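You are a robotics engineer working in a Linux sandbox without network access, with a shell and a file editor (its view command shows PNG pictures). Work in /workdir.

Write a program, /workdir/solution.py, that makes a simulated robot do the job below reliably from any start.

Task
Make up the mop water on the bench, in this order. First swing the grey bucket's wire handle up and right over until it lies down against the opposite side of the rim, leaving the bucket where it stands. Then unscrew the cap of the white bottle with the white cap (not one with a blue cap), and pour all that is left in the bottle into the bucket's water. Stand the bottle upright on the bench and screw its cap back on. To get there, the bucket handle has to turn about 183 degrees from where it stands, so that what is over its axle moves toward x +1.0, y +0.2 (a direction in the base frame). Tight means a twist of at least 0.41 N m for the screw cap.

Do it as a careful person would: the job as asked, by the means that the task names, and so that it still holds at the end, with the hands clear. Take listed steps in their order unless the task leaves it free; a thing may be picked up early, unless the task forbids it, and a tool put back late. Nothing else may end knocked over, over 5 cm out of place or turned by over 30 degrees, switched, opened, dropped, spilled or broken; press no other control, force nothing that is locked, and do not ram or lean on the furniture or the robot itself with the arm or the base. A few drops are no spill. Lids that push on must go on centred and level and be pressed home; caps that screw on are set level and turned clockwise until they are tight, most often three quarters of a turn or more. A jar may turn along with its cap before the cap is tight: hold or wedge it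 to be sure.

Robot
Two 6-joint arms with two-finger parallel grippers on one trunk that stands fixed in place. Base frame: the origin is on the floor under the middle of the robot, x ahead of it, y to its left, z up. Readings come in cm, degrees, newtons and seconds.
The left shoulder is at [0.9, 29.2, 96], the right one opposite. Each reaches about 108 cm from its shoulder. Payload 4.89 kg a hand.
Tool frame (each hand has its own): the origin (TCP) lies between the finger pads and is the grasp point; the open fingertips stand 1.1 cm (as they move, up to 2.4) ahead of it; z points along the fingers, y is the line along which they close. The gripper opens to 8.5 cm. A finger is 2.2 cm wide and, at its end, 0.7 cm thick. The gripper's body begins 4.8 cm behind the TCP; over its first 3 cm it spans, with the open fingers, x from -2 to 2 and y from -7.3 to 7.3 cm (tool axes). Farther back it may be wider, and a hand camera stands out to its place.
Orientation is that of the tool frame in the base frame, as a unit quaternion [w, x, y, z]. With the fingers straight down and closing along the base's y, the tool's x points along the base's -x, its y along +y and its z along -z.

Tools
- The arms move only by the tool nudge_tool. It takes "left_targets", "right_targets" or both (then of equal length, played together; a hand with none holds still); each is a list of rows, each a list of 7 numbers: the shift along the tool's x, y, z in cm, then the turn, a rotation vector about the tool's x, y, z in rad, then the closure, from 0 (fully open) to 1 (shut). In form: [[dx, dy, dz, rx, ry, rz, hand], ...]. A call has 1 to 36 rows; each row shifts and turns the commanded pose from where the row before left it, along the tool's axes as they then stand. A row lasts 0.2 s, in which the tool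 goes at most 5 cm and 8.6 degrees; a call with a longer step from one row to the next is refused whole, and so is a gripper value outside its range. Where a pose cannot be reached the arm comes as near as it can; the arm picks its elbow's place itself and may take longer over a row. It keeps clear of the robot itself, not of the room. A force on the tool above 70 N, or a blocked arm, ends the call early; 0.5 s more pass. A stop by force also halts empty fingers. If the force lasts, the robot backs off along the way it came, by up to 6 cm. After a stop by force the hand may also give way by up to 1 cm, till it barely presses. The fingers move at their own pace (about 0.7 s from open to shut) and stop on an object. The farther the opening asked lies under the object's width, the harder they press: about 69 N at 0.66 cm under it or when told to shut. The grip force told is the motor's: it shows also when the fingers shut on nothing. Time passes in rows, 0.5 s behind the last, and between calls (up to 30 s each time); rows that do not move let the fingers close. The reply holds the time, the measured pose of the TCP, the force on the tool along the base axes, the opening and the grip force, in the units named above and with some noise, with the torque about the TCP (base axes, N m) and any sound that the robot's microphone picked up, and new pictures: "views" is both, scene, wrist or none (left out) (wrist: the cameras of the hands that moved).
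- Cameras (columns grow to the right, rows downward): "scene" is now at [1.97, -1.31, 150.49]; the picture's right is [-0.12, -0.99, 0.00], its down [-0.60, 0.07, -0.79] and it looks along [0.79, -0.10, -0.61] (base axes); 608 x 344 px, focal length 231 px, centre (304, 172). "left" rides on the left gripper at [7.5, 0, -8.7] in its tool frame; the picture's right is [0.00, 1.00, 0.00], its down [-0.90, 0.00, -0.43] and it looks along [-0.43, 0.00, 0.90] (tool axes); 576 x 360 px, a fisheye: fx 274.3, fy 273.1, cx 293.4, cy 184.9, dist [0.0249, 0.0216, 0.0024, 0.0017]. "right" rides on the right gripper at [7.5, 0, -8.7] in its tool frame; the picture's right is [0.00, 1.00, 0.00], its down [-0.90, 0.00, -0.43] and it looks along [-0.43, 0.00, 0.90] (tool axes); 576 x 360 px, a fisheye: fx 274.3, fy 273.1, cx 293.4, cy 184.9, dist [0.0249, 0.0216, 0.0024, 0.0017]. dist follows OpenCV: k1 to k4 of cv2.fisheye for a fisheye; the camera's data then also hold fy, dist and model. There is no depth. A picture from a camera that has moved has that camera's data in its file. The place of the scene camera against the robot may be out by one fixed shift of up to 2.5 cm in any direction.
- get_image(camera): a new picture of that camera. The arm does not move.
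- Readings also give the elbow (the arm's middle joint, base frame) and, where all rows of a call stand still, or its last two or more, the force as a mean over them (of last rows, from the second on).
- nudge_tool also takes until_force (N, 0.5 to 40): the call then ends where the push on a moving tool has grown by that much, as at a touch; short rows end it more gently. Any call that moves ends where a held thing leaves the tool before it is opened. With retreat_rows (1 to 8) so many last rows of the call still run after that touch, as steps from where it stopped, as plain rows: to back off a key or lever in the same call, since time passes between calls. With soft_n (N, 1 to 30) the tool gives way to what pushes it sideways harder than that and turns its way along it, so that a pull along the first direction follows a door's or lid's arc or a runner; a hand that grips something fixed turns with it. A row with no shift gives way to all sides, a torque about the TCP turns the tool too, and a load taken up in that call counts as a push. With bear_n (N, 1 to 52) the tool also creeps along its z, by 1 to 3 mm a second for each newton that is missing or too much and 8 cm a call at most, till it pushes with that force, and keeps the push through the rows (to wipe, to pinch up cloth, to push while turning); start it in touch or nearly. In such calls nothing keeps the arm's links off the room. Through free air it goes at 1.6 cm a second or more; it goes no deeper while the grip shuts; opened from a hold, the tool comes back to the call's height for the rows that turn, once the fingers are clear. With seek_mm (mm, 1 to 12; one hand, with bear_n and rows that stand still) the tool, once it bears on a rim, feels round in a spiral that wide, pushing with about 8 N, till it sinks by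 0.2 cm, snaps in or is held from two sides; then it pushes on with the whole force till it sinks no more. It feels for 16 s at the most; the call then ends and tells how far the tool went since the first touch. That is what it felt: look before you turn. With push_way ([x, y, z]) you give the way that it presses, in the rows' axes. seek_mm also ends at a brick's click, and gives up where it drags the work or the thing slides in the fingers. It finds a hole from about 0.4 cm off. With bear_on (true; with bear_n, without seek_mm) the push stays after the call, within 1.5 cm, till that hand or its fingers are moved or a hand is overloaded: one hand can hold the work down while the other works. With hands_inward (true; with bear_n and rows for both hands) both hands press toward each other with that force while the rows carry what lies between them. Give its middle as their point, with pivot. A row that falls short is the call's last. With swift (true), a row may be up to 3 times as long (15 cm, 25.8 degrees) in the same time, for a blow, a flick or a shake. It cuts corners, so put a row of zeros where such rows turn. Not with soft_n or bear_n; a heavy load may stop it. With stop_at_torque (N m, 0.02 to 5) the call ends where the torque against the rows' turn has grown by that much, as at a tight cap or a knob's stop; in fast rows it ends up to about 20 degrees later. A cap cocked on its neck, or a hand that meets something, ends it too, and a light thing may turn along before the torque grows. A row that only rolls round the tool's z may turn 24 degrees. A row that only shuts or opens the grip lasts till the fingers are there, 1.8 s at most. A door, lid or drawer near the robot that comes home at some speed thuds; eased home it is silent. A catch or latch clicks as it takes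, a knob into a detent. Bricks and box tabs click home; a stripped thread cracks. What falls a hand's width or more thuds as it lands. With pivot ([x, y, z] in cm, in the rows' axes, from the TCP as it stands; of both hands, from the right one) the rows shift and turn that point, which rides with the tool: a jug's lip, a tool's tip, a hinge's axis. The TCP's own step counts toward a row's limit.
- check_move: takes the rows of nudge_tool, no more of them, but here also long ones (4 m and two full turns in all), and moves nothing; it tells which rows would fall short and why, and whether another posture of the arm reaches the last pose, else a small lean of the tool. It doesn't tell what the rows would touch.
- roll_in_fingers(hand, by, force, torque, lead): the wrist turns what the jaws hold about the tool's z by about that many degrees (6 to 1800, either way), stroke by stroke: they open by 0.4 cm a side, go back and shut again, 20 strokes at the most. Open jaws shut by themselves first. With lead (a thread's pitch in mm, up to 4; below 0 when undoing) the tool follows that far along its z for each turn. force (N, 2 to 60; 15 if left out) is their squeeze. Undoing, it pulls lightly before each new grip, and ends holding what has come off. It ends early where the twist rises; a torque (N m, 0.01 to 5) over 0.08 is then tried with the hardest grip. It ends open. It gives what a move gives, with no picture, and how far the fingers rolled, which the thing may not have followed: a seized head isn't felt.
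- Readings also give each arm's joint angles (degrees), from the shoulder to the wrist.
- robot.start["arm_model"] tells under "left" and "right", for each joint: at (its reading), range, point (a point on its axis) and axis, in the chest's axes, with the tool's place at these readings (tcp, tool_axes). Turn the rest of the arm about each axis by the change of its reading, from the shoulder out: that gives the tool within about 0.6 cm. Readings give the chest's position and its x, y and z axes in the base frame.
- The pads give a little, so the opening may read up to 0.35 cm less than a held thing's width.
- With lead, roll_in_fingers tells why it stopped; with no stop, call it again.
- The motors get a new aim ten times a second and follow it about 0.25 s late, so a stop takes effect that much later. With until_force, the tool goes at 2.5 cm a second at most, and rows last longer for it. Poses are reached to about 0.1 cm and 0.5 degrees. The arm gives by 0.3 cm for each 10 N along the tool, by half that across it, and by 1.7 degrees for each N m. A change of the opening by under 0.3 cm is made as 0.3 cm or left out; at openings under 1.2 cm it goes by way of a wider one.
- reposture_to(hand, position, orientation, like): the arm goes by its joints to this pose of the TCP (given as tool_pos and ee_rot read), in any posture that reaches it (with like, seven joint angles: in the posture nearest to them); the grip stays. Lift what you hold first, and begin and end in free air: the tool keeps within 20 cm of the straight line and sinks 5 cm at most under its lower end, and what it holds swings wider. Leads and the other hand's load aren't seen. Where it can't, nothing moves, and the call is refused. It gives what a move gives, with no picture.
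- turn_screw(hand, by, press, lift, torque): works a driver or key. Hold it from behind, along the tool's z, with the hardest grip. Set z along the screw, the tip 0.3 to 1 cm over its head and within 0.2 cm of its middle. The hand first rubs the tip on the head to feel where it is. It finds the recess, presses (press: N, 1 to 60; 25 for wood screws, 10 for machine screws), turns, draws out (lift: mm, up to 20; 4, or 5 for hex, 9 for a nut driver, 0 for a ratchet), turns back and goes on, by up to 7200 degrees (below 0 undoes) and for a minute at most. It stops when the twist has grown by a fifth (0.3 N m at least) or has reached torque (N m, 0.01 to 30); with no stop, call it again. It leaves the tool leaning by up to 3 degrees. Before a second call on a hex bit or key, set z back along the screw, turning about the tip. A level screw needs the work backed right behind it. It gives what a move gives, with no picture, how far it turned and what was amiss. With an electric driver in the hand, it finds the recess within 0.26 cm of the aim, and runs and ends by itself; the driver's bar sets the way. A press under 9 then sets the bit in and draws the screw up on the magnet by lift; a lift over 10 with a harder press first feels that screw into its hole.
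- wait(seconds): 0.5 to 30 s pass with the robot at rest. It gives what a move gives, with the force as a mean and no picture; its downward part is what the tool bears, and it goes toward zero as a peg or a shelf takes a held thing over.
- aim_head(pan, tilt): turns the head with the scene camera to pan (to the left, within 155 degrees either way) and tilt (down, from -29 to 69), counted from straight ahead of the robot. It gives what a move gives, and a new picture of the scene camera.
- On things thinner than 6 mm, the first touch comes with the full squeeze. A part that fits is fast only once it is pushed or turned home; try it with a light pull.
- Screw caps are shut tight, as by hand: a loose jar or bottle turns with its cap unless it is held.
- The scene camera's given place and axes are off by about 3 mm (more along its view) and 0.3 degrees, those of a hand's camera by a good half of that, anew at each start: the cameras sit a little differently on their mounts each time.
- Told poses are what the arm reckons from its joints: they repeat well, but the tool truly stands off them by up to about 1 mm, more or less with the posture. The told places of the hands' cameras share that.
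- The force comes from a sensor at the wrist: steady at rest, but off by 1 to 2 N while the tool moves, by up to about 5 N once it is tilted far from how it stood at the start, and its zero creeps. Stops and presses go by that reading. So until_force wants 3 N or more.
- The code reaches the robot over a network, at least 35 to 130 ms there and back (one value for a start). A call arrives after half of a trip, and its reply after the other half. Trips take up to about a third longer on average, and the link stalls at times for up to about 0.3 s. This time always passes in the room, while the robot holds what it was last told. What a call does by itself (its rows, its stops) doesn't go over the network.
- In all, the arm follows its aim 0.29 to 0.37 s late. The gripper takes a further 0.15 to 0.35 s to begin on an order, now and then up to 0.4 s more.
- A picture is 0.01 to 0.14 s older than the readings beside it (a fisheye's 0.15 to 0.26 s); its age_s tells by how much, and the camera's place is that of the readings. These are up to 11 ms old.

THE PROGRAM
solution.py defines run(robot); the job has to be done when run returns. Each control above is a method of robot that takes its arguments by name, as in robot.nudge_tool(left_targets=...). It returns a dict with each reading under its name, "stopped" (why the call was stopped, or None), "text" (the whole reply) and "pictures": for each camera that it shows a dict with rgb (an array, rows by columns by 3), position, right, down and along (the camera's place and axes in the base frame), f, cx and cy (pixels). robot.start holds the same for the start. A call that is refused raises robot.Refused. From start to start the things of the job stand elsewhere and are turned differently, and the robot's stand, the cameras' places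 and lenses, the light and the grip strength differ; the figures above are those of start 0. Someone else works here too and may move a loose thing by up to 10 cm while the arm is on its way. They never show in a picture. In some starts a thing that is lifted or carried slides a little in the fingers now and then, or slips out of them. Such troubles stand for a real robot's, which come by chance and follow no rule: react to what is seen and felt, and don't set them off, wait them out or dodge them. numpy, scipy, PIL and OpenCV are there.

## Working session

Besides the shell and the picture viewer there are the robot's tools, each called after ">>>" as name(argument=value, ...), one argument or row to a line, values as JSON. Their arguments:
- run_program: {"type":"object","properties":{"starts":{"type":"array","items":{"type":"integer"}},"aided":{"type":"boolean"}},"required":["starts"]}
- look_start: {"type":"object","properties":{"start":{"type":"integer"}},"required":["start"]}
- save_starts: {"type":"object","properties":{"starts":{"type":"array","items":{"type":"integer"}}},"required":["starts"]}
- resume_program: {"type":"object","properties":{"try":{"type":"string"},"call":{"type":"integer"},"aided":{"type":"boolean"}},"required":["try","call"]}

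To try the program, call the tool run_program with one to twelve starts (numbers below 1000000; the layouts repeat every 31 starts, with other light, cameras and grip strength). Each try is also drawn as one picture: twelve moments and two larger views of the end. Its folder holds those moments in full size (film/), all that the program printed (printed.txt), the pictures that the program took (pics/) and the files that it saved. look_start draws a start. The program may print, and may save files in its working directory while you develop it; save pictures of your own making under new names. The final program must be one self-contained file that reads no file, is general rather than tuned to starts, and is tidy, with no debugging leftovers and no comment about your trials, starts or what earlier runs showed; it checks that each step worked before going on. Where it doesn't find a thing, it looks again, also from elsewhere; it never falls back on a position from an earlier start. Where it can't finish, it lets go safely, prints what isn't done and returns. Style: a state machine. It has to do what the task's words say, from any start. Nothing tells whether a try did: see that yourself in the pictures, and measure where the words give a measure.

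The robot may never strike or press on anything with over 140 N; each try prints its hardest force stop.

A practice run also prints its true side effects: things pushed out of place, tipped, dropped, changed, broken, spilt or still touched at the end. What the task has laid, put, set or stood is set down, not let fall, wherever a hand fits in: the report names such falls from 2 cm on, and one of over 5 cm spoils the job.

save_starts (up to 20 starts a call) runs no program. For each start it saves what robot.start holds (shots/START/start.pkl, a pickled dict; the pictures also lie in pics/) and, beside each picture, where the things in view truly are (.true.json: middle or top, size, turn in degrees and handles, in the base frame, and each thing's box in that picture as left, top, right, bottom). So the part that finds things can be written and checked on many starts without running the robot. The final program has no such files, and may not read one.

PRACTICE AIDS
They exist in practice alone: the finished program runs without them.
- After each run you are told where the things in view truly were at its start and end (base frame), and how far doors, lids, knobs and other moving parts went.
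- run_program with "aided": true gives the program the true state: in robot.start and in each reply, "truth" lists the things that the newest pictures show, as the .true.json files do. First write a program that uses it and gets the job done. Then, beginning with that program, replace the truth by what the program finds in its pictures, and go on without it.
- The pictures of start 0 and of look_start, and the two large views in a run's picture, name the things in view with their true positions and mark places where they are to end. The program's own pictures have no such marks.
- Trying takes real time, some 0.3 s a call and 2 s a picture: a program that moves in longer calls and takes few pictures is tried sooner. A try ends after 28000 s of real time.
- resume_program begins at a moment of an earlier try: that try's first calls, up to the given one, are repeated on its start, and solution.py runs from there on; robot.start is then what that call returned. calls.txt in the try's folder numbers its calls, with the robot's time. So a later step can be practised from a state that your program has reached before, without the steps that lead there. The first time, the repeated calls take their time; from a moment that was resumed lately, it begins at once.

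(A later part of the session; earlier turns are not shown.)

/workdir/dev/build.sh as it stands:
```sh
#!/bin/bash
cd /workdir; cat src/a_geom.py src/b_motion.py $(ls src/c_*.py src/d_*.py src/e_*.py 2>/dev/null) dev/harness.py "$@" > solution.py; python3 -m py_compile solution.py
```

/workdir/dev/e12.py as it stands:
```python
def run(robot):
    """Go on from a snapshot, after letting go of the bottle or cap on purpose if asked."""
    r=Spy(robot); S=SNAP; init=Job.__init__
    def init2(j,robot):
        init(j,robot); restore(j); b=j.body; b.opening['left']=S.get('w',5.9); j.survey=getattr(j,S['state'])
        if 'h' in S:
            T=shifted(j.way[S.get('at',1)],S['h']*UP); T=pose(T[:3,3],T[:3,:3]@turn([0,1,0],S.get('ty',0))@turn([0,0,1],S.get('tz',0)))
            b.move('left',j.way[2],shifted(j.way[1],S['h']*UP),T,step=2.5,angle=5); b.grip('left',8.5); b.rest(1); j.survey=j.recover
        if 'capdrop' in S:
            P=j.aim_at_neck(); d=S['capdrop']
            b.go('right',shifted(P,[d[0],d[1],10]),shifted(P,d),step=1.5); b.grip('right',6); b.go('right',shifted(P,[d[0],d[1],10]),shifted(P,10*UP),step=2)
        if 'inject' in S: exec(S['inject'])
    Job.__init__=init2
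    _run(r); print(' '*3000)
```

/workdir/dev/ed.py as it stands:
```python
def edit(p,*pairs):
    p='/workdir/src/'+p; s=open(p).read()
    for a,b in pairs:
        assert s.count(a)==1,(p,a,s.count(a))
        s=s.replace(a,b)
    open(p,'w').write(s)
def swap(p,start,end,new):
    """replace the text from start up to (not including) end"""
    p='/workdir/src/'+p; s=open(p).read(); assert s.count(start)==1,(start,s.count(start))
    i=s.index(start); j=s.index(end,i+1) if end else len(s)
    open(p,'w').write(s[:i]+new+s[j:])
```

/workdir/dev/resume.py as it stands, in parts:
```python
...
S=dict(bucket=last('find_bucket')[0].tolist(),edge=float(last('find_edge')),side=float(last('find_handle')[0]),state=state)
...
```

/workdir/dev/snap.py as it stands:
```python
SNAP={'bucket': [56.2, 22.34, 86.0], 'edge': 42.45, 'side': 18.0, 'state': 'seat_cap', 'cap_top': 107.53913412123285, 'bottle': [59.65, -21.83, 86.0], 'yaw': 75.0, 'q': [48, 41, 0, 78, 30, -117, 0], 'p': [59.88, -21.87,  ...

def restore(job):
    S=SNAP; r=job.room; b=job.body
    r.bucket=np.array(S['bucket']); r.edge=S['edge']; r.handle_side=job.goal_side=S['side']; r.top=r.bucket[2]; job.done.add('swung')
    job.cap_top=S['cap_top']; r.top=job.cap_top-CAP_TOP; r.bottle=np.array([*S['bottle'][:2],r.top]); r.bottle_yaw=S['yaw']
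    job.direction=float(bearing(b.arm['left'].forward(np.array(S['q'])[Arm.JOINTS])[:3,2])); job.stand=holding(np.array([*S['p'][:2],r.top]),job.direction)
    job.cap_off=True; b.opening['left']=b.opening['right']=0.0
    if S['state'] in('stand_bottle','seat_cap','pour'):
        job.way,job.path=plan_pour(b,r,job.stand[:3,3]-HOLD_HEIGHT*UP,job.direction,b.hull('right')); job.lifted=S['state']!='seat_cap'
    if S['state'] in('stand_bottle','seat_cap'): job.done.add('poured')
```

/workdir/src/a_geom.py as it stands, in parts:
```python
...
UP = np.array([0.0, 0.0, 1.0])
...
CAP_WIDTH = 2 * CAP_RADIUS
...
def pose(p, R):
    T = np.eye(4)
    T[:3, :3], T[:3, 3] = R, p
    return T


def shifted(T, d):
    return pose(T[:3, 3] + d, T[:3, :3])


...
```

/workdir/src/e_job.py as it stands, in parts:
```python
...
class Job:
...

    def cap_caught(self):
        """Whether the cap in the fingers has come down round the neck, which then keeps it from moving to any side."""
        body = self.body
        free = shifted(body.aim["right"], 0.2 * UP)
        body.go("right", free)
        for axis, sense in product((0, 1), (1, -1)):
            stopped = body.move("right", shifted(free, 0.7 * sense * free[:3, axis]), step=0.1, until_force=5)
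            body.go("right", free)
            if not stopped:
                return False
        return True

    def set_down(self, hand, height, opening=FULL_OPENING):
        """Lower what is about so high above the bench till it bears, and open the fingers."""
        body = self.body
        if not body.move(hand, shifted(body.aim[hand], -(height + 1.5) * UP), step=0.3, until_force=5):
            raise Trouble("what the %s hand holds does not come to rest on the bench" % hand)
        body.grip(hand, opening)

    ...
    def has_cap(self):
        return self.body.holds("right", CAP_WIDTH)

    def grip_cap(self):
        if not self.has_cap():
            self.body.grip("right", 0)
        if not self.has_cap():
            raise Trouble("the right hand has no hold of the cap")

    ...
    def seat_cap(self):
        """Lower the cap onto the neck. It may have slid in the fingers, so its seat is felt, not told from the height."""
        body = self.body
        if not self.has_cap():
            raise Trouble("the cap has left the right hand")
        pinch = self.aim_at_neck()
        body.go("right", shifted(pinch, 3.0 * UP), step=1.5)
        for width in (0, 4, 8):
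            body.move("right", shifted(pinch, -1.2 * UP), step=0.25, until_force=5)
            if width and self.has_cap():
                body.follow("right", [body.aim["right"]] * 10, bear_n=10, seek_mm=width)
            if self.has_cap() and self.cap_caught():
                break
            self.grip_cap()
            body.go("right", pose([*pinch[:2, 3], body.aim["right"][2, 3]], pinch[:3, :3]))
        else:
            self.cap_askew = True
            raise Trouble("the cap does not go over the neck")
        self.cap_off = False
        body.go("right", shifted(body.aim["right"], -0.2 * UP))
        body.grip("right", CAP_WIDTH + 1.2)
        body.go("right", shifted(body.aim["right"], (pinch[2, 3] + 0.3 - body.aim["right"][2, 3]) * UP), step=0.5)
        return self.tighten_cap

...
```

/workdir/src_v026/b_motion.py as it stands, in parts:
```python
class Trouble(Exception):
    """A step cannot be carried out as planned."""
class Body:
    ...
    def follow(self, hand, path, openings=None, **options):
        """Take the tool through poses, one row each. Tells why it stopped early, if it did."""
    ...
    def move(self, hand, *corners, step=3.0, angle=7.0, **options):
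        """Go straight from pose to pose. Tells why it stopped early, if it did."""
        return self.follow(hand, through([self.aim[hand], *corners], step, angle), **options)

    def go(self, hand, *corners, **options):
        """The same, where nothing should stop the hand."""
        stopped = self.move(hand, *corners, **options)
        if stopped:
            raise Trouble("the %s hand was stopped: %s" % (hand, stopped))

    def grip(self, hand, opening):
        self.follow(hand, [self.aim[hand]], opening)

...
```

```bash
cd /workdir; cut -c1-190 runs/036_start230/printed.txt | grep -v '^ *$'
```

```text
===== seat_cap
   #1 nudge  t=290.0 Rx6 p=[59.7,-21.79,118.19] F=[-0.1,-0.1,-0.3] T=[0.0,0.0,0.01] w=3.33 g=55.9 q=[7,9,0,74,84,90,-90]
   #3 get_i {'camera': 'right'} t=None
   #4 nudge  t=294.3 Rx12 p=[59.7,-21.78,118.15] F=[0.2,0.2,-0.3] T=[-0.03,0.04,0.0] w=3.33 g=56.8 q=[7,9,0,74,84,90,90]
   #6 get_i {'camera': 'right'} t=None
   #7 nudge  t=297.4 Rx6 p=[59.7,-21.78,118.15] F=[0.3,0.1,-0.1] T=[-0.02,0.04,0.0] w=3.33 g=56.9 q=[7,9,0,74,84,90,0]
  > find_bottle (array([ 58.96, -21.88,  86.04]), np.float64(79.5), np.float64(0.4064580265674924))
   #8 nudge  t=299.4 Rx5 p=[58.95,-21.86,111.14] F=[0.1,0.2,0.0] T=[-0.04,0.02,0.02] w=3.33 g=56.8 q=[7,8,0,86,95,90,0]
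   #9 nudge {'until_force': 5} t=303.4 Rx17 p=[58.95,-21.8,107.64] F=[0.5,0.2,0.4] T=[-0.02,0.05,0.02] w=3.33 g=56.3 q=[7,8,0,90,99,90,0] STOP: stopped in row 17 (right hand): the force on t
   #10 nudge  t=304.3 Rx1 p=[58.93,-21.88,107.8] F=[0.1,1.4,-0.1] T=[-0.02,0.0,0.0] w=3.33 g=56.6 q=[7,8,0,90,99,90,0]
   #11 nudge {'until_force': 5} t=306.7 Rx7 p=[58.58,-21.95,107.87] F=[1.1,0.6,-0.1] T=[0.02,0.02,0.01] w=3.33 g=56.7 q=[7,8,0,91,99,90,0] STOP: stopped in row 7 (right hand): the force on t
   #12 nudge  t=307.6 Rx1 p=[58.86,-21.79,107.78] F=[-2.4,-1.4,0.1] T=[-0.01,0.02,0.01] w=3.33 g=56.6 q=[7,8,0,91,99,90,0]
   #13 nudge {'until_force': 5} t=309.2 Rx7 p=[59.08,-21.77,107.75] F=[-0.9,-0.3,-0.1] T=[-0.02,-0.03,0.01] w=3.33 g=56.4 q=[7,9,0,90,99,90,0] STOP: stopped in row 5 (right hand): the force 
   #14 nudge  t=310.1 Rx1 p=[58.95,-21.82,107.86] F=[0.4,0.7,-0.3] T=[-0.06,0.03,0.0] w=3.33 g=56.7 q=[7,8,0,90,99,90,0]
   #15 nudge {'until_force': 5} t=312.0 Rx7 p=[58.91,-21.51,107.9] F=[0.7,-0.4,-0.6] T=[0.01,0.04,0.0] w=3.33 g=56.2 q=[7,8,0,90,99,90,0] STOP: stopped in row 7 (right hand): the force on th
   #16 nudge  t=313.0 Rx1 p=[58.95,-21.73,107.79] F=[0.1,3.5,-0.4] T=[-0.01,0.01,0.02] w=3.33 g=56.8 q=[7,9,0,90,98,90,0]
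   #17 nudge {'until_force': 5} t=314.8 Rx7 p=[58.99,-21.96,107.82] F=[0.2,1.0,-0.1] T=[-0.03,0.05,0.02] w=3.33 g=56.6 q=[7,9,0,90,98,90,0] STOP: stopped in row 6 (right hand): the force on 
   #18 nudge  t=315.7 Rx1 p=[58.93,-21.82,107.81] F=[0.6,-0.9,-0.6] T=[-0.03,0.06,0.02] w=3.33 g=56.4 q=[7,8,0,90,99,90,0]
  > caught True
   #19 nudge  t=316.7 Rx1 p=[58.94,-21.82,107.68] F=[0.6,-0.9,-0.4] T=[-0.03,0.06,0.03] w=3.33 g=56.6 q=[7,8,0,91,100,90,0]
   #20 nudge  t=318.0 Rx1 p=[58.94,-21.82,107.67] F=[0.2,0.0,-0.3] T=[0.0,0.05,0.03] w=4.59 g=0.1 q=[7,8,0,91,100,90,0]
   #21 nudge  t=319.2 Rx2 p=[58.94,-21.83,108.43] F=[0.2,0.0,-0.4] T=[-0.01,0.02,0.0] w=4.59 g=0.1 q=[7,8,0,90,98,90,0]
===== tighten_cap
   #22 roll_ {'hand': 'right', 'by': 720, 'force': 30, 'lead': 3, 'torque': 0.8} t=349.5 Rx0 p=[58.92,-21.86,108.19] F=[0.3,0.3,0.3] T=[-0.06,0.03,0.0] w=4.93 g=0.0 q=[7,9,0,89,98,90,60] STO
   #23 nudge  t=350.8 Rx1 p=[58.91,-21.86,108.19] F=[0.4,0.2,0.2] T=[-0.04,0.06,0.0] w=6.05 g=0.0 q=[7,9,0,89,98,90,60]
   #24 nudge  t=352.2 Rx3 p=[58.91,-21.86,112.61] F=[0.3,0.1,-0.7] T=[-0.02,0.05,-0.01] w=6.05 g=0.0 q=[7,8,0,84,91,90,60]
   #25 nudge  t=353.7 Rx1 p=[58.91,-21.86,112.61] F=[0.2,-0.1,-0.6] T=[0.01,0.03,0.0] w=0.0 g=43.5 q=[7,8,0,84,91,90,60]
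   #26 nudge {'until_force': 4} t=358.6 Rx28 p=[58.93,-21.82,109.95] F=[0.2,-0.2,1.1] T=[0.0,0.02,0.02] w=0.0 g=43.4 q=[7,8,0,87,95,90,60] STOP: stopped in row 21 (right hand): the force on 
   #27 nudge  t=359.7 Rx2 p=[58.92,-21.85,111.45] F=[0.1,0.5,-0.5] T=[-0.08,0.02,-0.01] w=0.0 g=43.8 q=[7,8,0,85,93,90,60]
   #28 nudge  t=361.4 Rx1 p=[58.92,-21.85,111.46] F=[0.1,0.5,-0.5] T=[-0.08,0.01,0.0] w=6.09 g=0.1 q=[7,8,0,85,93,90,60]
  > felt 107.55913412123284
===== finish
   #29 nudge  t=364.2 Rx10 p=[58.96,-21.97,118.09] F=[0.0,0.0,-0.6] T=[0.0,0.0,0.0] w=6.09 g=0.1 q=[7,8,0,76,84,90,0]
   #30 nudge  t=365.6 Lx1 p=[58.18,-21.5,99.0] F=[-5.3,2.9,1.2] T=[0.04,0.35,-0.17] w=8.53 g=0.0 q=[49,40,0,81,30,-118,0]
   #31 nudge  t=368.3 Lx10 p=[47.98,-17.54,99.0] F=[-5.1,3.8,1.1] T=[0.04,0.33,-0.3] w=8.53 g=0.0 q=[55,30,0,97,37,-124,0]
   #33 get_i {'camera': 'right'} t=None
  > find_bottle (array([ 58.81, -21.74,  86.04]), np.float64(79.5), np.float64(0.679433404996481))
   #34 nudge  t=379.1 Lx36 p=[4.18,1.8,136.67] F=[4.6,-4.0,-7.0] T=[-0.52,0.94,-0.68] w=8.53 g=0.1 q=[39,-2,0,117,183,-38,-84]
   #35 nudge  t=384.9 Lx25 p=[34.87,58.57,130.75] F=[-3.1,3.2,-0.5] T=[-0.25,-0.05,0.08] w=8.53 g=0.0 q=[-83,6,0,98,216,-57,-167]
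   #36 nudge  t=389.2 Rx17 p=[37.35,-53.98,138.85] F=[-2.7,1.0,-2.6] T=[0.2,-0.38,-0.27] w=6.09 g=0.1 q=[-71,-9,0,62,20,59,-142]
The mop water is made up.
```

```bash
cd /workdir; python3 - <<'EOF'
s=open('dev/e12.py').read()
s=s.replace("        if 'inject' in S","""        if 'off' in S:
            aim=j.aim_at_neck; offs=list(S['off'])
            j.aim_at_neck=lambda: shifted(aim(),[*(offs.pop(0) if offs else (0,0)),0])
        if 'inject' in S""")
open('dev/e12.py','w').write(s)
EOF
python3 dev/resume.py 026_start230 seat_cap dev/e12.py "off=[(0.5,0.45)]"
```

```text
call 101
```

>>> resume_program(
  try="026_start230",
  call=108,
)

```text
start 230: the program ran to its end; ended at 596 s after 123 calls; force stops 0; side effects: none; picture: runs/037_start230/film.png
truly, at the start (base frame, cm): bucket handle middle [43.5, 18.9, 109.8], turned to 93.0 degrees (shut 93.0, open -93.0); neutral cleaner bottle middle [60.6, -28.2, 96.6], turned 143.0 degrees; bucket middle [56.3, 22.3, 99.2], turned -75.0 degrees; pad bench top top [87.3, 10.0, 86.0], turned -90.0 degrees; screw cap middle [60.6, -28.2, 106.6], turned 143.0 degrees
truly, at the end (base frame, cm): neutral cleaner bottle middle [58.8, -22.0, 96.6], turned 160.0 degrees; bucket middle [56.3, 22.3, 99.2], turned -75.0 degrees; pad bench top top [87.3, 10.0, 86.0], turned -90.0 degrees
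truly, parts that move: bucket handle turns from 93 (shut) to -93 (open) degrees: 93 at the start, -93 to 93 on the way, -93 at the end; glove drawer slides from 0 (shut) to 400 (open) mm: 0 at the start, 0 to 0 on the way, 0 at the end; brush drawer slides from 0 (shut) to 400 (open) mm: 0 at the start, 0 to 0 on the way, 0 at the end
```

```bash
cd /workdir; cut -c1-150 runs/037_start230/printed.txt | grep -v '^ *$' | sed 's/T=\[[^]]*\]//; s/q=\[[^]]*\]//' | tail -n +8
```

```text
   #8 nudge  t=299.4 Rx5 p=[59.4,-21.38,111.15] F=[0.1,0.0,0.0]  w=3.26 g=55.7 
   #9 nudge {'until_force': 5} t=302.1 Rx17 p=[59.41,-21.39,109.31] F=[0.5,-0.2,-0.3]  w=3.26 g=54.9  STOP: stopp
   #10 nudge  t=303.0 Rx1 p=[59.39,-21.4,109.58] F=[0.1,0.1,-0.4]  w=3.26 g=54.4 
   #11 nudge {'until_force': 5} t=305.2 Rx7 p=[58.72,-21.52,109.57] F=[0.4,0.0,-0.2]  w=3.26 g=55.3 
   #12 nudge  t=306.1 Rx1 p=[59.43,-21.4,109.56] F=[-0.1,-0.2,-0.7]  w=3.26 g=55.0 
  > caught False
   #13 nudge  t=307.1 Rx1 p=[59.43,-21.41,109.57] F=[-0.2,-0.3,-0.3]  w=3.26 g=54.6 
   #14 nudge {'until_force': 5} t=309.9 Rx11 p=[59.41,-21.43,107.62] F=[0.5,0.3,1.2]  w=3.26 g=55.2  STOP: stop
   #15 nudge {'bear_n': 10, 'seek_mm': 4} t=327.3 Rx10 p=[59.31,-21.63,107.51] F=[-8.7,-3.8,9.6]  w=3.26 g=55.2 q=[7,9,0,90,99,89,
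   #16 nudge  t=328.3 Rx1 p=[59.38,-21.64,107.53] F=[-6.0,-1.7,3.8]  w=3.26 g=55.1 
   #17 nudge {'until_force': 5} t=330.4 Rx7 p=[59.09,-21.65,107.53] F=[-0.1,-0.5,2.4]  w=3.26 g=54.9  STOP: sto
   #18 nudge  t=331.4 Rx1 p=[59.22,-21.6,107.53] F=[-3.1,-1.1,1.3]  w=3.26 g=54.5 
   #19 nudge {'until_force': 5} t=333.4 Rx9 p=[59.53,-21.55,107.58] F=[-1.1,-0.2,-0.1]  w=3.26 g=54.8  STOP: sto
   #20 nudge  t=334.4 Rx1 p=[59.32,-21.61,107.66] F=[-0.2,0.5,-0.3]  w=3.26 g=55.1 
   #21 nudge {'until_force': 5} t=336.6 Rx7 p=[59.31,-21.03,107.75] F=[-0.3,-3.9,0.0]  w=3.26 g=55.0 
   #22 nudge  t=337.5 Rx1 p=[59.35,-21.58,107.76] F=[0.0,0.4,-0.3]  w=3.26 g=55.3 
  > caught False
   #23 nudge  t=338.5 Rx1 p=[59.45,-21.36,107.73] F=[-0.1,0.1,-0.3]  w=3.26 g=55.1 
   #24 nudge {'until_force': 5} t=339.8 Rx4 p=[59.43,-21.38,107.62] F=[0.1,0.5,0.9]  w=3.26 g=54.4  STOP: stopp
   #25 nudge {'bear_n': 10, 'seek_mm': 8} t=357.2 Rx10 p=[58.7,-21.67,107.49] F=[7.3,0.7,7.1]  w=3.26 g=54.6  |
   #26 nudge  t=358.1 Rx1 p=[58.68,-21.65,107.52] F=[6.3,0.3,3.6]  w=3.26 g=54.1 
   #27 nudge {'until_force': 5} t=359.9 Rx7 p=[58.24,-21.66,107.53] F=[-1.4,0.0,2.5]  w=3.26 g=55.2  STOP: st
   #28 nudge  t=360.8 Rx1 p=[58.69,-21.71,107.54] F=[-2.0,1.2,2.8]  w=3.26 g=54.3 
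   #29 nudge {'until_force': 5} t=363.2 Rx8 p=[59.47,-21.52,107.64] F=[0.2,0.2,-0.3]  w=3.26 g=55.2 
   #30 nudge  t=364.1 Rx1 p=[58.73,-21.62,107.64] F=[0.5,0.0,-0.2]  w=3.26 g=54.3 
  > caught False
   #31 nudge  t=365.2 Rx1 p=[59.47,-21.35,107.6] F=[0.0,-0.1,0.0]  w=3.26 g=54.8 
seat_cap: the cap does not go over the neck
   #32 get_i {'camera': 'scene'} t=None
   #33 get_i {'camera': 'left'} t=None
   #34 get_i {'camera': 'right'} t=None
===== recover
   #35 nudge {'until_force': 15} t=370.1 Rx9 p=[59.49,-21.41,117.58] F=[-0.2,0.3,-0.3]  w=3.26 g=53.5 
   #36 nudge {'until_force': 5} t=371.3 Lx32 p=[58.31,-21.25,99.01] F=[-5.3,3.4,2.0]  w=6.63 g=37.6  STOP: 
   #37 nudge  t=372.8 Lx1 p=[58.31,-21.25,99.01] F=[-5.4,3.4,1.0]  w=8.53 g=0.0 
   #38 nudge {'until_force': 15} t=377.5 Lx9 p=[49.02,-17.65,99.12] F=[-5.1,3.4,1.3]  w=8.53 g=0.1 
   #39 nudge  t=378.5 Lx1 p=[49.03,-17.64,99.13] F=[-5.2,3.4,1.5]  w=8.53 g=0.0 
   #40 nudge  t=388.6 Lx36 p=[30.94,32.11,157.83] F=[3.7,-4.7,-7.3]  w=8.53 g=0.0 
   #41 nudge  t=393.8 Lx22 p=[34.97,58.87,130.16] F=[-3.0,3.2,-0.8]  w=8.53 g=0.1 
===== search_bottle
   #42 nudge  t=395.0 Lx2 p=[34.86,58.76,130.16] F=[-3.1,3.3,-0.8]  w=8.53 g=0.1 
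   #43 nudge  t=396.9 Rx6 p=[60.05,-17.61,127.6] F=[1.1,0.3,-1.0]  w=3.26 g=52.9 
   #45 get_i {'camera': 'right'} t=None
   #46 nudge  t=400.5 Rx8 p=[59.84,-26.06,127.7] F=[0.2,0.9,-0.6]  w=3.26 g=53.0 
   #48 get_i {'camera': 'right'} t=None
  > find_bottle (array([ 58.81, -21.67,  86.04]), np.float64(79.5), np.float64(0.45375817137321484))
  > find_fallen_bottle (array([78.48, -9.99, 86.04]), 88, np.float64(0.23699374913377147))
===== find_bottle
   #49 nudge  t=412.4 Rx4 p=[55.12,-21.65,127.64] F=[0.9,0.5,-0.8]  w=3.26 g=53.0 
   #51 get_i {'camera': 'right'} t=None
  > find_bottle (array([ 58.88, -21.64,  86.04]), np.float64(79.5), np.float64(0.487833326247761))
  > plan_hold -10.5
===== park_cap
  > plan_parking (array([ 53.45, -41.66,  86.04]), np.int64(0))
   #52 nudge  t=416.2 Rx8 p=[53.42,-41.63,106.48] F=[0.6,-0.1,0.3]  w=3.23 g=52.8 
   #53 nudge  t=419.1 Rx11 p=[53.34,-41.65,90.54] F=[0.5,0.2,-0.1]  w=3.23 g=52.4 
   #54 nudge {'until_force': 5} t=421.7 Rx12 p=[53.34,-41.65,88.39] F=[0.7,0.3,0.5]  w=3.23 g=52.9  STOP: st
   #55 nudge  t=423.0 Rx1 p=[53.34,-41.65,88.39] F=[0.5,0.0,0.0]  w=6.05 g=0.0 
   #56 nudge  t=426.4 Rx13 p=[53.46,-41.66,106.32] F=[0.3,0.3,-0.8]  w=6.05 g=0.1 
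===== fetch_cap
   #57 nudge  t=427.3 Rx1 p=[53.47,-41.66,106.32] F=[0.6,0.1,-0.5]  w=6.05 g=0.1 
   #58 nudge  t=428.9 Rx4 p=[50.26,-41.62,117.96] F=[0.4,0.5,-0.5]  w=6.05 g=0.0 
   #60 get_i {'camera': 'right'} t=None
  > find_cap (array([ 52.96, -40.66,  86.04]), np.float64(1.0556244211705752))
   #61 nudge  t=433.4 Rx12 p=[53.07,-40.72,106.37] F=[0.2,0.4,0.2]  w=6.05 g=0.0 
   #62 nudge  t=434.8 Rx3 p=[53.07,-40.72,106.38] F=[0.4,0.3,0.5]  w=6.05 g=0.0 
   #64 get_i {'camera': 'right'} t=None
   #65 nudge  t=439.2 Rx12 p=[53.07,-40.67,106.39] F=[0.4,0.2,0.2]  w=6.05 g=0.1 
   #67 get_i {'camera': 'right'} t=None
  > find_cap (array([ 53.11, -40.6 ,  86.04]), np.float64(0.9642719464538152))
   #68 nudge  t=442.3 Rx6 p=[53.07,-40.67,106.39] F=[0.5,-0.1,-0.1]  w=6.05 g=0.1 
   #69 nudge  t=445.1 Rx10 p=[53.1,-40.55,92.58] F=[0.6,-0.2,0.0]  w=6.05 g=0.0 
   #70 nudge  t=447.1 Rx1 p=[53.1,-40.55,92.59] F=[0.3,0.1,0.2]  w=0.0 g=46.8 
   #71 nudge {'until_force': 4} t=451.4 Rx28 p=[53.11,-40.56,90.23] F=[0.4,0.4,1.0]  w=0.0 g=50.8  STOP: st
   #72 nudge  t=452.6 Rx2 p=[53.12,-40.59,91.73] F=[0.7,0.2,-0.4]  w=0.0 g=46.4 
   #73 nudge  t=454.4 Rx1 p=[53.12,-40.59,91.72] F=[0.5,0.1,-0.8]  w=6.05 g=0.0 
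  > felt 87.83913412123285
   #74 nudge {'until_force': 8} t=456.5 Rx7 p=[53.11,-40.67,88.59] F=[0.6,0.1,0.1]  w=6.05 g=0.0 
   #75 nudge  t=458.8 Rx1 p=[53.1,-40.68,88.6] F=[0.5,0.1,-0.2]  w=3.33 g=58.7 
   #76 nudge  t=461.9 Rx12 p=[53.1,-40.66,106.39] F=[0.6,-0.1,-0.7]  w=3.37 g=59.4 
===== find_bottle
   #77 nudge  t=464.3 Rx8 p=[55.23,-21.74,127.64] F=[1.1,0.7,-1.4]  w=3.37 g=59.5 
   #79 get_i {'camera': 'right'} t=None
  > find_bottle (array([ 58.88, -21.6 ,  86.04]), np.float64(79.5), np.float64(0.46207291013301066))
  > plan_hold -10.5
===== hold_bottle
   #80 nudge  t=469.6 Rx16 p=[58.88,-21.75,118.16] F=[0.2,0.3,-0.4]  w=3.37 g=59.4 
   #81 nudge  t=479.3 Lx36 p=[60.24,19.35,154.46] F=[-0.9,-1.7,-4.5]  w=8.53 g=0.1 
   #82 nudge  t=486.5 Lx32 p=[47.89,-19.72,99.27] F=[-5.2,2.9,1.8]  w=8.53 g=0.0 
   #84 get_i {'camera': 'right'} t=None
  > find_bottle (array([ 59.02, -21.84,  86.04]), np.float64(79.5), np.float64(0.5000999664290264))
   #85 nudge  t=489.1 Lx3 p=[52.03,-20.7,99.23] F=[-5.7,2.8,1.9]  w=8.53 g=0.1 
   #86 nudge {'until_force': 6} t=492.7 Lx10 p=[58.91,-21.96,99.26] F=[-5.9,2.3,1.6]  w=8.53 g=0.1 
   #87 nudge  t=495.0 Lx1 p=[58.9,-21.96,99.26] F=[-6.0,2.4,1.6]  w=6.73 g=48.3 
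===== seat_cap
   #88 nudge  t=496.4 Rx3 p=[58.86,-21.75,118.16] F=[0.3,0.1,-0.3]  w=3.37 g=59.5 
   #90 get_i {'camera': 'right'} t=None
   #91 nudge  t=500.7 Rx12 p=[58.87,-21.74,118.15] F=[0.5,-0.2,-0.6]  w=3.37 g=59.5 
   #93 get_i {'camera': 'right'} t=None
   #94 nudge  t=503.8 Rx6 p=[58.87,-21.73,118.16] F=[0.4,-0.2,-0.3]  w=3.37 g=59.5 
  > find_bottle (array([ 59.06, -22.21,  86.04]), np.float64(79.5), np.float64(0.38838576114495504))
   #95 nudge  t=505.8 Rx5 p=[59.01,-22.14,111.15] F=[0.4,0.1,0.3]  w=3.37 g=58.9 
   #96 nudge {'until_force': 5} t=508.3 Rx17 p=[59.03,-22.12,109.53] F=[0.6,0.0,0.3]  w=3.37 g=59.4  STOP: stop
   #97 nudge  t=509.3 Rx1 p=[59.03,-22.19,109.62] F=[0.8,1.3,-3.3]  w=3.37 g=59.6 
   #98 nudge {'until_force': 5} t=511.1 Rx7 p=[58.76,-22.22,109.73] F=[1.0,0.4,-0.7]  w=3.37 g=59.6  STOP: sto
   #99 nudge  t=512.1 Rx1 p=[58.92,-22.14,109.75] F=[-1.1,-0.8,-0.8]  w=3.37 g=59.8 
   #100 nudge {'until_force': 5} t=513.6 Rx7 p=[59.16,-22.06,109.69] F=[-0.1,0.1,-0.5]  w=3.37 g=59.7  STOP: s
   #101 nudge  t=514.6 Rx1 p=[59.04,-22.12,109.79] F=[0.6,0.0,-0.3]  w=3.37 g=59.3 
   #102 nudge {'until_force': 5} t=516.6 Rx7 p=[59.01,-21.82,109.76] F=[1.1,-0.8,-0.7]  w=3.37 g=59.9  STOP: st
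   #103 nudge  t=517.5 Rx1 p=[58.98,-22.09,109.75] F=[0.9,2.2,-0.7]  w=3.37 g=60.0 
   #104 nudge {'until_force': 5} t=519.3 Rx7 p=[59.01,-22.29,109.78] F=[0.4,1.1,-0.9]  w=3.37 g=59.7  STOP: stop
   #105 nudge  t=520.3 Rx1 p=[59.04,-22.11,109.69] F=[0.4,0.0,-0.3]  w=3.37 g=59.7 
  > caught True
   #106 nudge  t=521.2 Rx1 p=[59.05,-22.1,109.53] F=[0.5,-0.3,1.5]  w=3.37 g=59.7 
   #107 nudge  t=522.6 Rx1 p=[59.06,-22.1,109.45] F=[0.6,-0.2,-0.2]  w=4.62 g=0.0 
   #108 nudge  t=524.0 Rx3 p=[59.07,-22.11,108.38] F=[0.3,0.2,-0.5]  w=4.62 g=0.1 
===== tighten_cap
   #109 roll_ {'hand': 'right', 'by': 720, 'force': 30, 'lead': 3, 'torque': 0.8} t=554.4 Rx0 p=[59.08,-22.16,108.09] F=[0.4,0.2,-0.6] T=[-0.03,0.08,0
   #110 nudge  t=555.7 Rx1 p=[59.08,-22.16,108.09] F=[0.6,0.1,-0.7]  w=6.05 g=0.1 
   #111 nudge  t=557.3 Rx4 p=[59.03,-22.17,112.72] F=[0.1,0.0,-0.7]  w=6.05 g=0.1 
   #112 nudge  t=559.2 Rx1 p=[59.03,-22.17,112.72] F=[0.5,-0.3,-0.8]  w=0.0 g=46.2 
   #113 nudge {'until_force': 4} t=563.9 Rx28 p=[58.98,-22.12,109.95] F=[0.2,0.0,0.5]  w=0.0 g=50.8  STOP: stopp
   #114 nudge  t=565.1 Rx2 p=[59.02,-22.15,111.47] F=[0.2,0.0,-0.7]  w=0.0 g=45.9 
   #115 nudge  t=566.8 Rx1 p=[59.03,-22.15,111.46] F=[0.0,0.0,-0.8]  w=5.98 g=0.0 
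  > felt 107.55913412123284
===== finish
   #116 nudge  t=569.2 Rx8 p=[59.09,-22.14,118.14] F=[0.3,0.1,-0.6]  w=5.98 g=0.0 
   #117 nudge  t=570.6 Lx1 p=[58.87,-21.97,99.24] F=[-5.0,2.3,1.5]  w=8.53 g=0.0 
   #118 nudge  t=573.3 Lx10 p=[48.09,-19.93,99.3] F=[-4.8,2.3,1.3]  w=8.53 g=0.1 
   #120 get_i {'camera': 'right'} t=None
  > find_bottle (array([ 58.67, -21.97,  86.04]), np.float64(70.5), np.float64(0.6769869576767951))
   #121 nudge  t=584.4 Lx36 p=[58.71,27.94,158.91] F=[1.0,-3.8,-5.9]  w=8.53 g=0.1 
   #122 nudge  t=591.5 Lx32 p=[35.15,58.79,130.24] F=[-3.0,2.8,-0.8]  w=8.53 g=0.1 
   #123 nudge  t=595.7 Rx17 p=[37.39,-53.8,138.96] F=[-2.4,0.5,-2.7]  w=5.98 g=0.0 
The mop water is made up.
```

```bash
cd /workdir/dev && python3 - <<'EOF'
from ed import *
f='e_job.py'
swap(f,'    def cap_caught(self):','    def set_down(','''    def centre_cap(self):
        """Feel for the neck on all sides of the lowered cap and go to the middle. Tells whether the cap is round the neck."""
        body = self.body
        middle = shifted(body.aim["right"], 0.2 * UP)
        body.go("right", middle)
        for side in middle[:3, [0, 1, 0]].T:
            ends = []
            for sense in (1, -1):
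                if not body.move("right", shifted(middle, sense * side), step=0.1, until_force=5):
                    return False
                ends.append((body.aim["right"] - middle)[:3, 3] @ side)
            if ends[0] - ends[1] > 1.0:
                return False
            middle = shifted(middle, np.mean(ends) * side)
            body.go("right", middle)
        return True

''')
swap(f,'''        for width in (0, 4, 8):''','''        body.grip("right", CAP_WIDTH + 1.2)''','''        for width in (0, 4, 8):
            body.move("right", shifted(pinch, -1.2 * UP), step=0.25, until_force=5)
            if width and self.has_cap():
                body.follow("right", [body.aim["right"]] * 10, bear_n=10, seek_mm=width)
            if self.has_cap() and self.centre_cap():
                break
            self.grip_cap()
            body.go("right", pose([*pinch[:2, 3], body.aim["right"][2, 3]], pinch[:3, :3]))
        else:
            self.cap_askew = True
            raise Trouble("the cap does not go over the neck")
        self.cap_off = False
        body.move("right", shifted(body.aim["right"], -1.5 * UP), step=0.25, until_force=5)
''')
EOF
cd /workdir; sed -i 's/cap_caught/centre_cap/g' dev/a2.py; python3 dev/resume.py 026_start230 seat_cap dev/e12.py "off=[(0.2,-0.65)]"
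```

```text
call 101
```

>>> resume_program(
  try="026_start230",
  call=108,
)

```text
start 230: the program ran to its end; ended at 432 s after 47 calls; force stops 0; side effects: none; picture: runs/038_start230/film.png
truly, at the start (base frame, cm): bucket handle middle [43.5, 18.9, 109.8], turned to 93.0 degrees (shut 93.0, open -93.0); neutral cleaner bottle middle [60.6, -28.2, 96.6], turned 143.0 degrees; bucket middle [56.3, 22.3, 99.2], turned -75.0 degrees; pad bench top top [87.3, 10.0, 86.0], turned -90.0 degrees; screw cap middle [60.6, -28.2, 106.6], turned 143.0 degrees
truly, at the end (base frame, cm): neutral cleaner bottle middle [59.0, -21.7, 96.6], turned 168.0 degrees; bucket middle [56.3, 22.3, 99.2], turned -75.0 degrees; pad bench top top [87.3, 10.0, 86.0], turned -90.0 degrees
truly, parts that move: bucket handle turns from 93 (shut) to -93 (open) degrees: 93 at the start, -93 to 93 on the way, -93 at the end; glove drawer slides from 0 (shut) to 400 (open) mm: 0 at the start, 0 to 0 on the way, 0 at the end; brush drawer slides from 0 (shut) to 400 (open) mm: 0 at the start, 0 to 0 on the way, 0 at the end
```

```bash
cd /workdir; cut -c1-150 runs/038_start230/printed.txt | grep -v '^ *$' | sed 's/T=\[[^]]*\]//; s/q=\[[^]]*\]//' | tail -n +7 | head -70
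```

```text
  > find_bottle (array([ 58.96, -21.85,  86.04]), np.float64(79.5), np.float64(0.41963758264278644))
   #8 nudge  t=299.4 Rx5 p=[59.11,-22.52,111.17] F=[0.1,0.2,0.0]  w=3.33 g=56.8 
   #9 nudge {'until_force': 5} t=301.9 Rx17 p=[59.16,-22.52,109.57] F=[0.1,-0.4,1.1]  w=3.33 g=56.6  STOP: stoppe
   #10 nudge  t=302.8 Rx1 p=[59.13,-22.53,109.79] F=[0.4,0.1,-0.1]  w=3.33 g=56.1 
   #11 nudge {'until_force': 5} t=305.6 Rx10 p=[58.13,-22.62,109.75] F=[0.2,0.1,-0.1]  w=3.33 g=56.6 
  > caught False
   #12 nudge  t=306.5 Rx1 p=[59.13,-22.51,109.77] F=[-0.2,0.1,0.0]  w=3.33 g=56.5 
   #13 nudge {'until_force': 5} t=307.9 Rx12 p=[59.13,-22.51,109.54] F=[-0.1,-0.4,1.3]  w=3.33 g=56.6  STOP: st
   #14 nudge {'bear_n': 10, 'seek_mm': 4} t=319.1 Rx10 p=[59.04,-22.04,108.79] F=[-0.1,-0.1,1.4]  w=3.33 g=56.4 
   #15 nudge  t=320.1 Rx1 p=[59.04,-22.04,108.93] F=[0.4,0.2,-0.3]  w=3.33 g=56.7 
   #16 nudge {'until_force': 5} t=322.8 Rx10 p=[58.1,-22.2,108.9] F=[0.5,0.5,-0.2]  w=3.33 g=56.8 
  > caught False
   #17 nudge  t=323.8 Rx1 p=[59.03,-22.36,108.94] F=[-4.4,5.4,-0.1]  w=3.33 g=56.6 
   #18 nudge {'until_force': 5} t=325.0 Rx9 p=[59.11,-22.33,108.86] F=[-1.5,2.3,1.0]  w=3.33 g=56.2  STOP: stop
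   #19 nudge {'bear_n': 10, 'seek_mm': 8} t=342.4 Rx10 p=[58.99,-21.87,108.42] F=[0.9,-0.8,-0.3]  w=3.33 g=56.5 
   #20 nudge  t=343.4 Rx1 p=[59.0,-21.87,108.59] F=[0.5,-0.6,-0.8]  w=3.33 g=56.8 
   #21 nudge {'until_force': 5} t=345.2 Rx10 p=[58.69,-21.9,108.65] F=[0.8,-0.1,-0.1]  w=3.33 g=56.7  STOP: sto
   #22 nudge {'until_force': 5} t=347.4 Rx14 p=[59.13,-21.84,108.6] F=[-0.6,-0.3,-0.2]  w=3.33 g=56.8  STOP: st
   #23 nudge  t=348.4 Rx1 p=[58.92,-21.91,108.71] F=[0.7,0.7,-0.3]  w=3.33 g=56.4 
   #24 nudge {'until_force': 5} t=350.3 Rx10 p=[58.9,-21.58,108.65] F=[0.5,-0.5,-0.3]  w=3.33 g=56.3  STOP: sto
   #25 nudge {'until_force': 5} t=352.3 Rx13 p=[58.92,-21.89,108.66] F=[0.3,1.1,-0.2]  w=3.33 g=56.7  STOP: stop
   #26 nudge  t=353.2 Rx1 p=[58.85,-21.76,108.66] F=[0.4,-0.1,-0.3]  w=3.33 g=56.3 
   #27 nudge {'until_force': 5} t=355.1 Rx10 p=[58.57,-21.77,108.68] F=[0.9,-0.2,-0.3]  w=3.33 g=56.7  STOP: stop
   #28 nudge {'until_force': 5} t=357.3 Rx14 p=[59.07,-21.71,108.56] F=[-0.4,-0.3,0.0]  w=3.33 g=56.5  STOP: stop
   #29 nudge  t=358.3 Rx1 p=[58.83,-21.73,108.67] F=[1.1,0.7,-0.2]  w=3.33 g=56.3 
  > caught True
   #30 nudge {'until_force': 5} t=360.1 Rx6 p=[58.82,-21.76,107.64] F=[0.1,0.5,1.0]  w=3.33 g=56.6  STOP: stopp
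   #31 nudge  t=361.5 Rx1 p=[58.82,-21.76,107.64] F=[0.0,0.6,0.1]  w=4.59 g=0.0 
   #32 nudge  t=362.6 Rx2 p=[58.86,-21.76,108.39] F=[0.4,0.4,-0.4]  w=4.59 g=0.0 
===== tighten_cap
   #33 roll_ {'hand': 'right', 'by': 720, 'force': 30, 'lead': 3, 'torque': 0.8} t=392.8 Rx0 p=[58.78,-21.78,108.18] F=[0.3,0.1,-0.4] T=[-0.02,0.06,0.
   #34 nudge  t=394.1 Rx1 p=[58.78,-21.78,108.18] F=[0.2,0.4,-0.3]  w=6.05 g=0.0 
   #35 nudge  t=395.5 Rx3 p=[58.89,-21.77,112.68] F=[0.0,0.1,-0.4]  w=6.05 g=0.0 
   #36 nudge  t=397.2 Rx1 p=[58.87,-21.76,112.69] F=[-0.1,-0.1,-0.3]  w=0.0 g=49.3 
   #37 nudge {'until_force': 4} t=402.1 Rx28 p=[58.88,-21.77,109.95] F=[0.0,0.1,1.0]  w=0.0 g=50.8  STOP: stop
   #38 nudge  t=403.2 Rx2 p=[58.83,-21.76,111.42] F=[0.3,0.3,-0.3]  w=0.0 g=49.5 
   #39 nudge  t=405.0 Rx1 p=[58.83,-21.76,111.43] F=[0.6,0.2,-0.4]  w=6.09 g=0.2 
  > felt 107.55913412123284
===== finish
   #40 nudge  t=407.3 Rx8 p=[58.98,-21.84,118.16] F=[0.6,0.4,0.0]  w=6.09 g=0.0 
   #41 nudge  t=408.7 Lx1 p=[58.1,-21.4,99.02] F=[-5.6,3.1,1.4]  w=8.53 g=0.2 
   #42 nudge  t=411.4 Lx10 p=[47.91,-17.44,98.98] F=[-4.8,3.2,0.7]  w=8.53 g=0.0 
   #44 get_i {'camera': 'right'} t=None
  > find_bottle (array([ 58.79, -21.76,  86.04]), np.float64(75.0), np.float64(0.6819234868497577))
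   #45 nudge  t=422.1 Lx36 p=[3.92,2.32,136.36] F=[4.8,-3.8,-6.7]  w=8.53 g=0.0 
   #46 nudge  t=428.0 Lx25 p=[34.85,58.89,130.27] F=[-3.2,3.0,-0.4]  w=8.53 g=0.0 
   #47 nudge  t=432.1 Rx17 p=[37.62,-53.94,138.92] F=[-2.7,0.8,-2.5]  w=6.09 g=0.0 
The mop water is made up.
```

```bash
cd /workdir; dev/build.sh dev/a2.py
```

```text
(no output)
```

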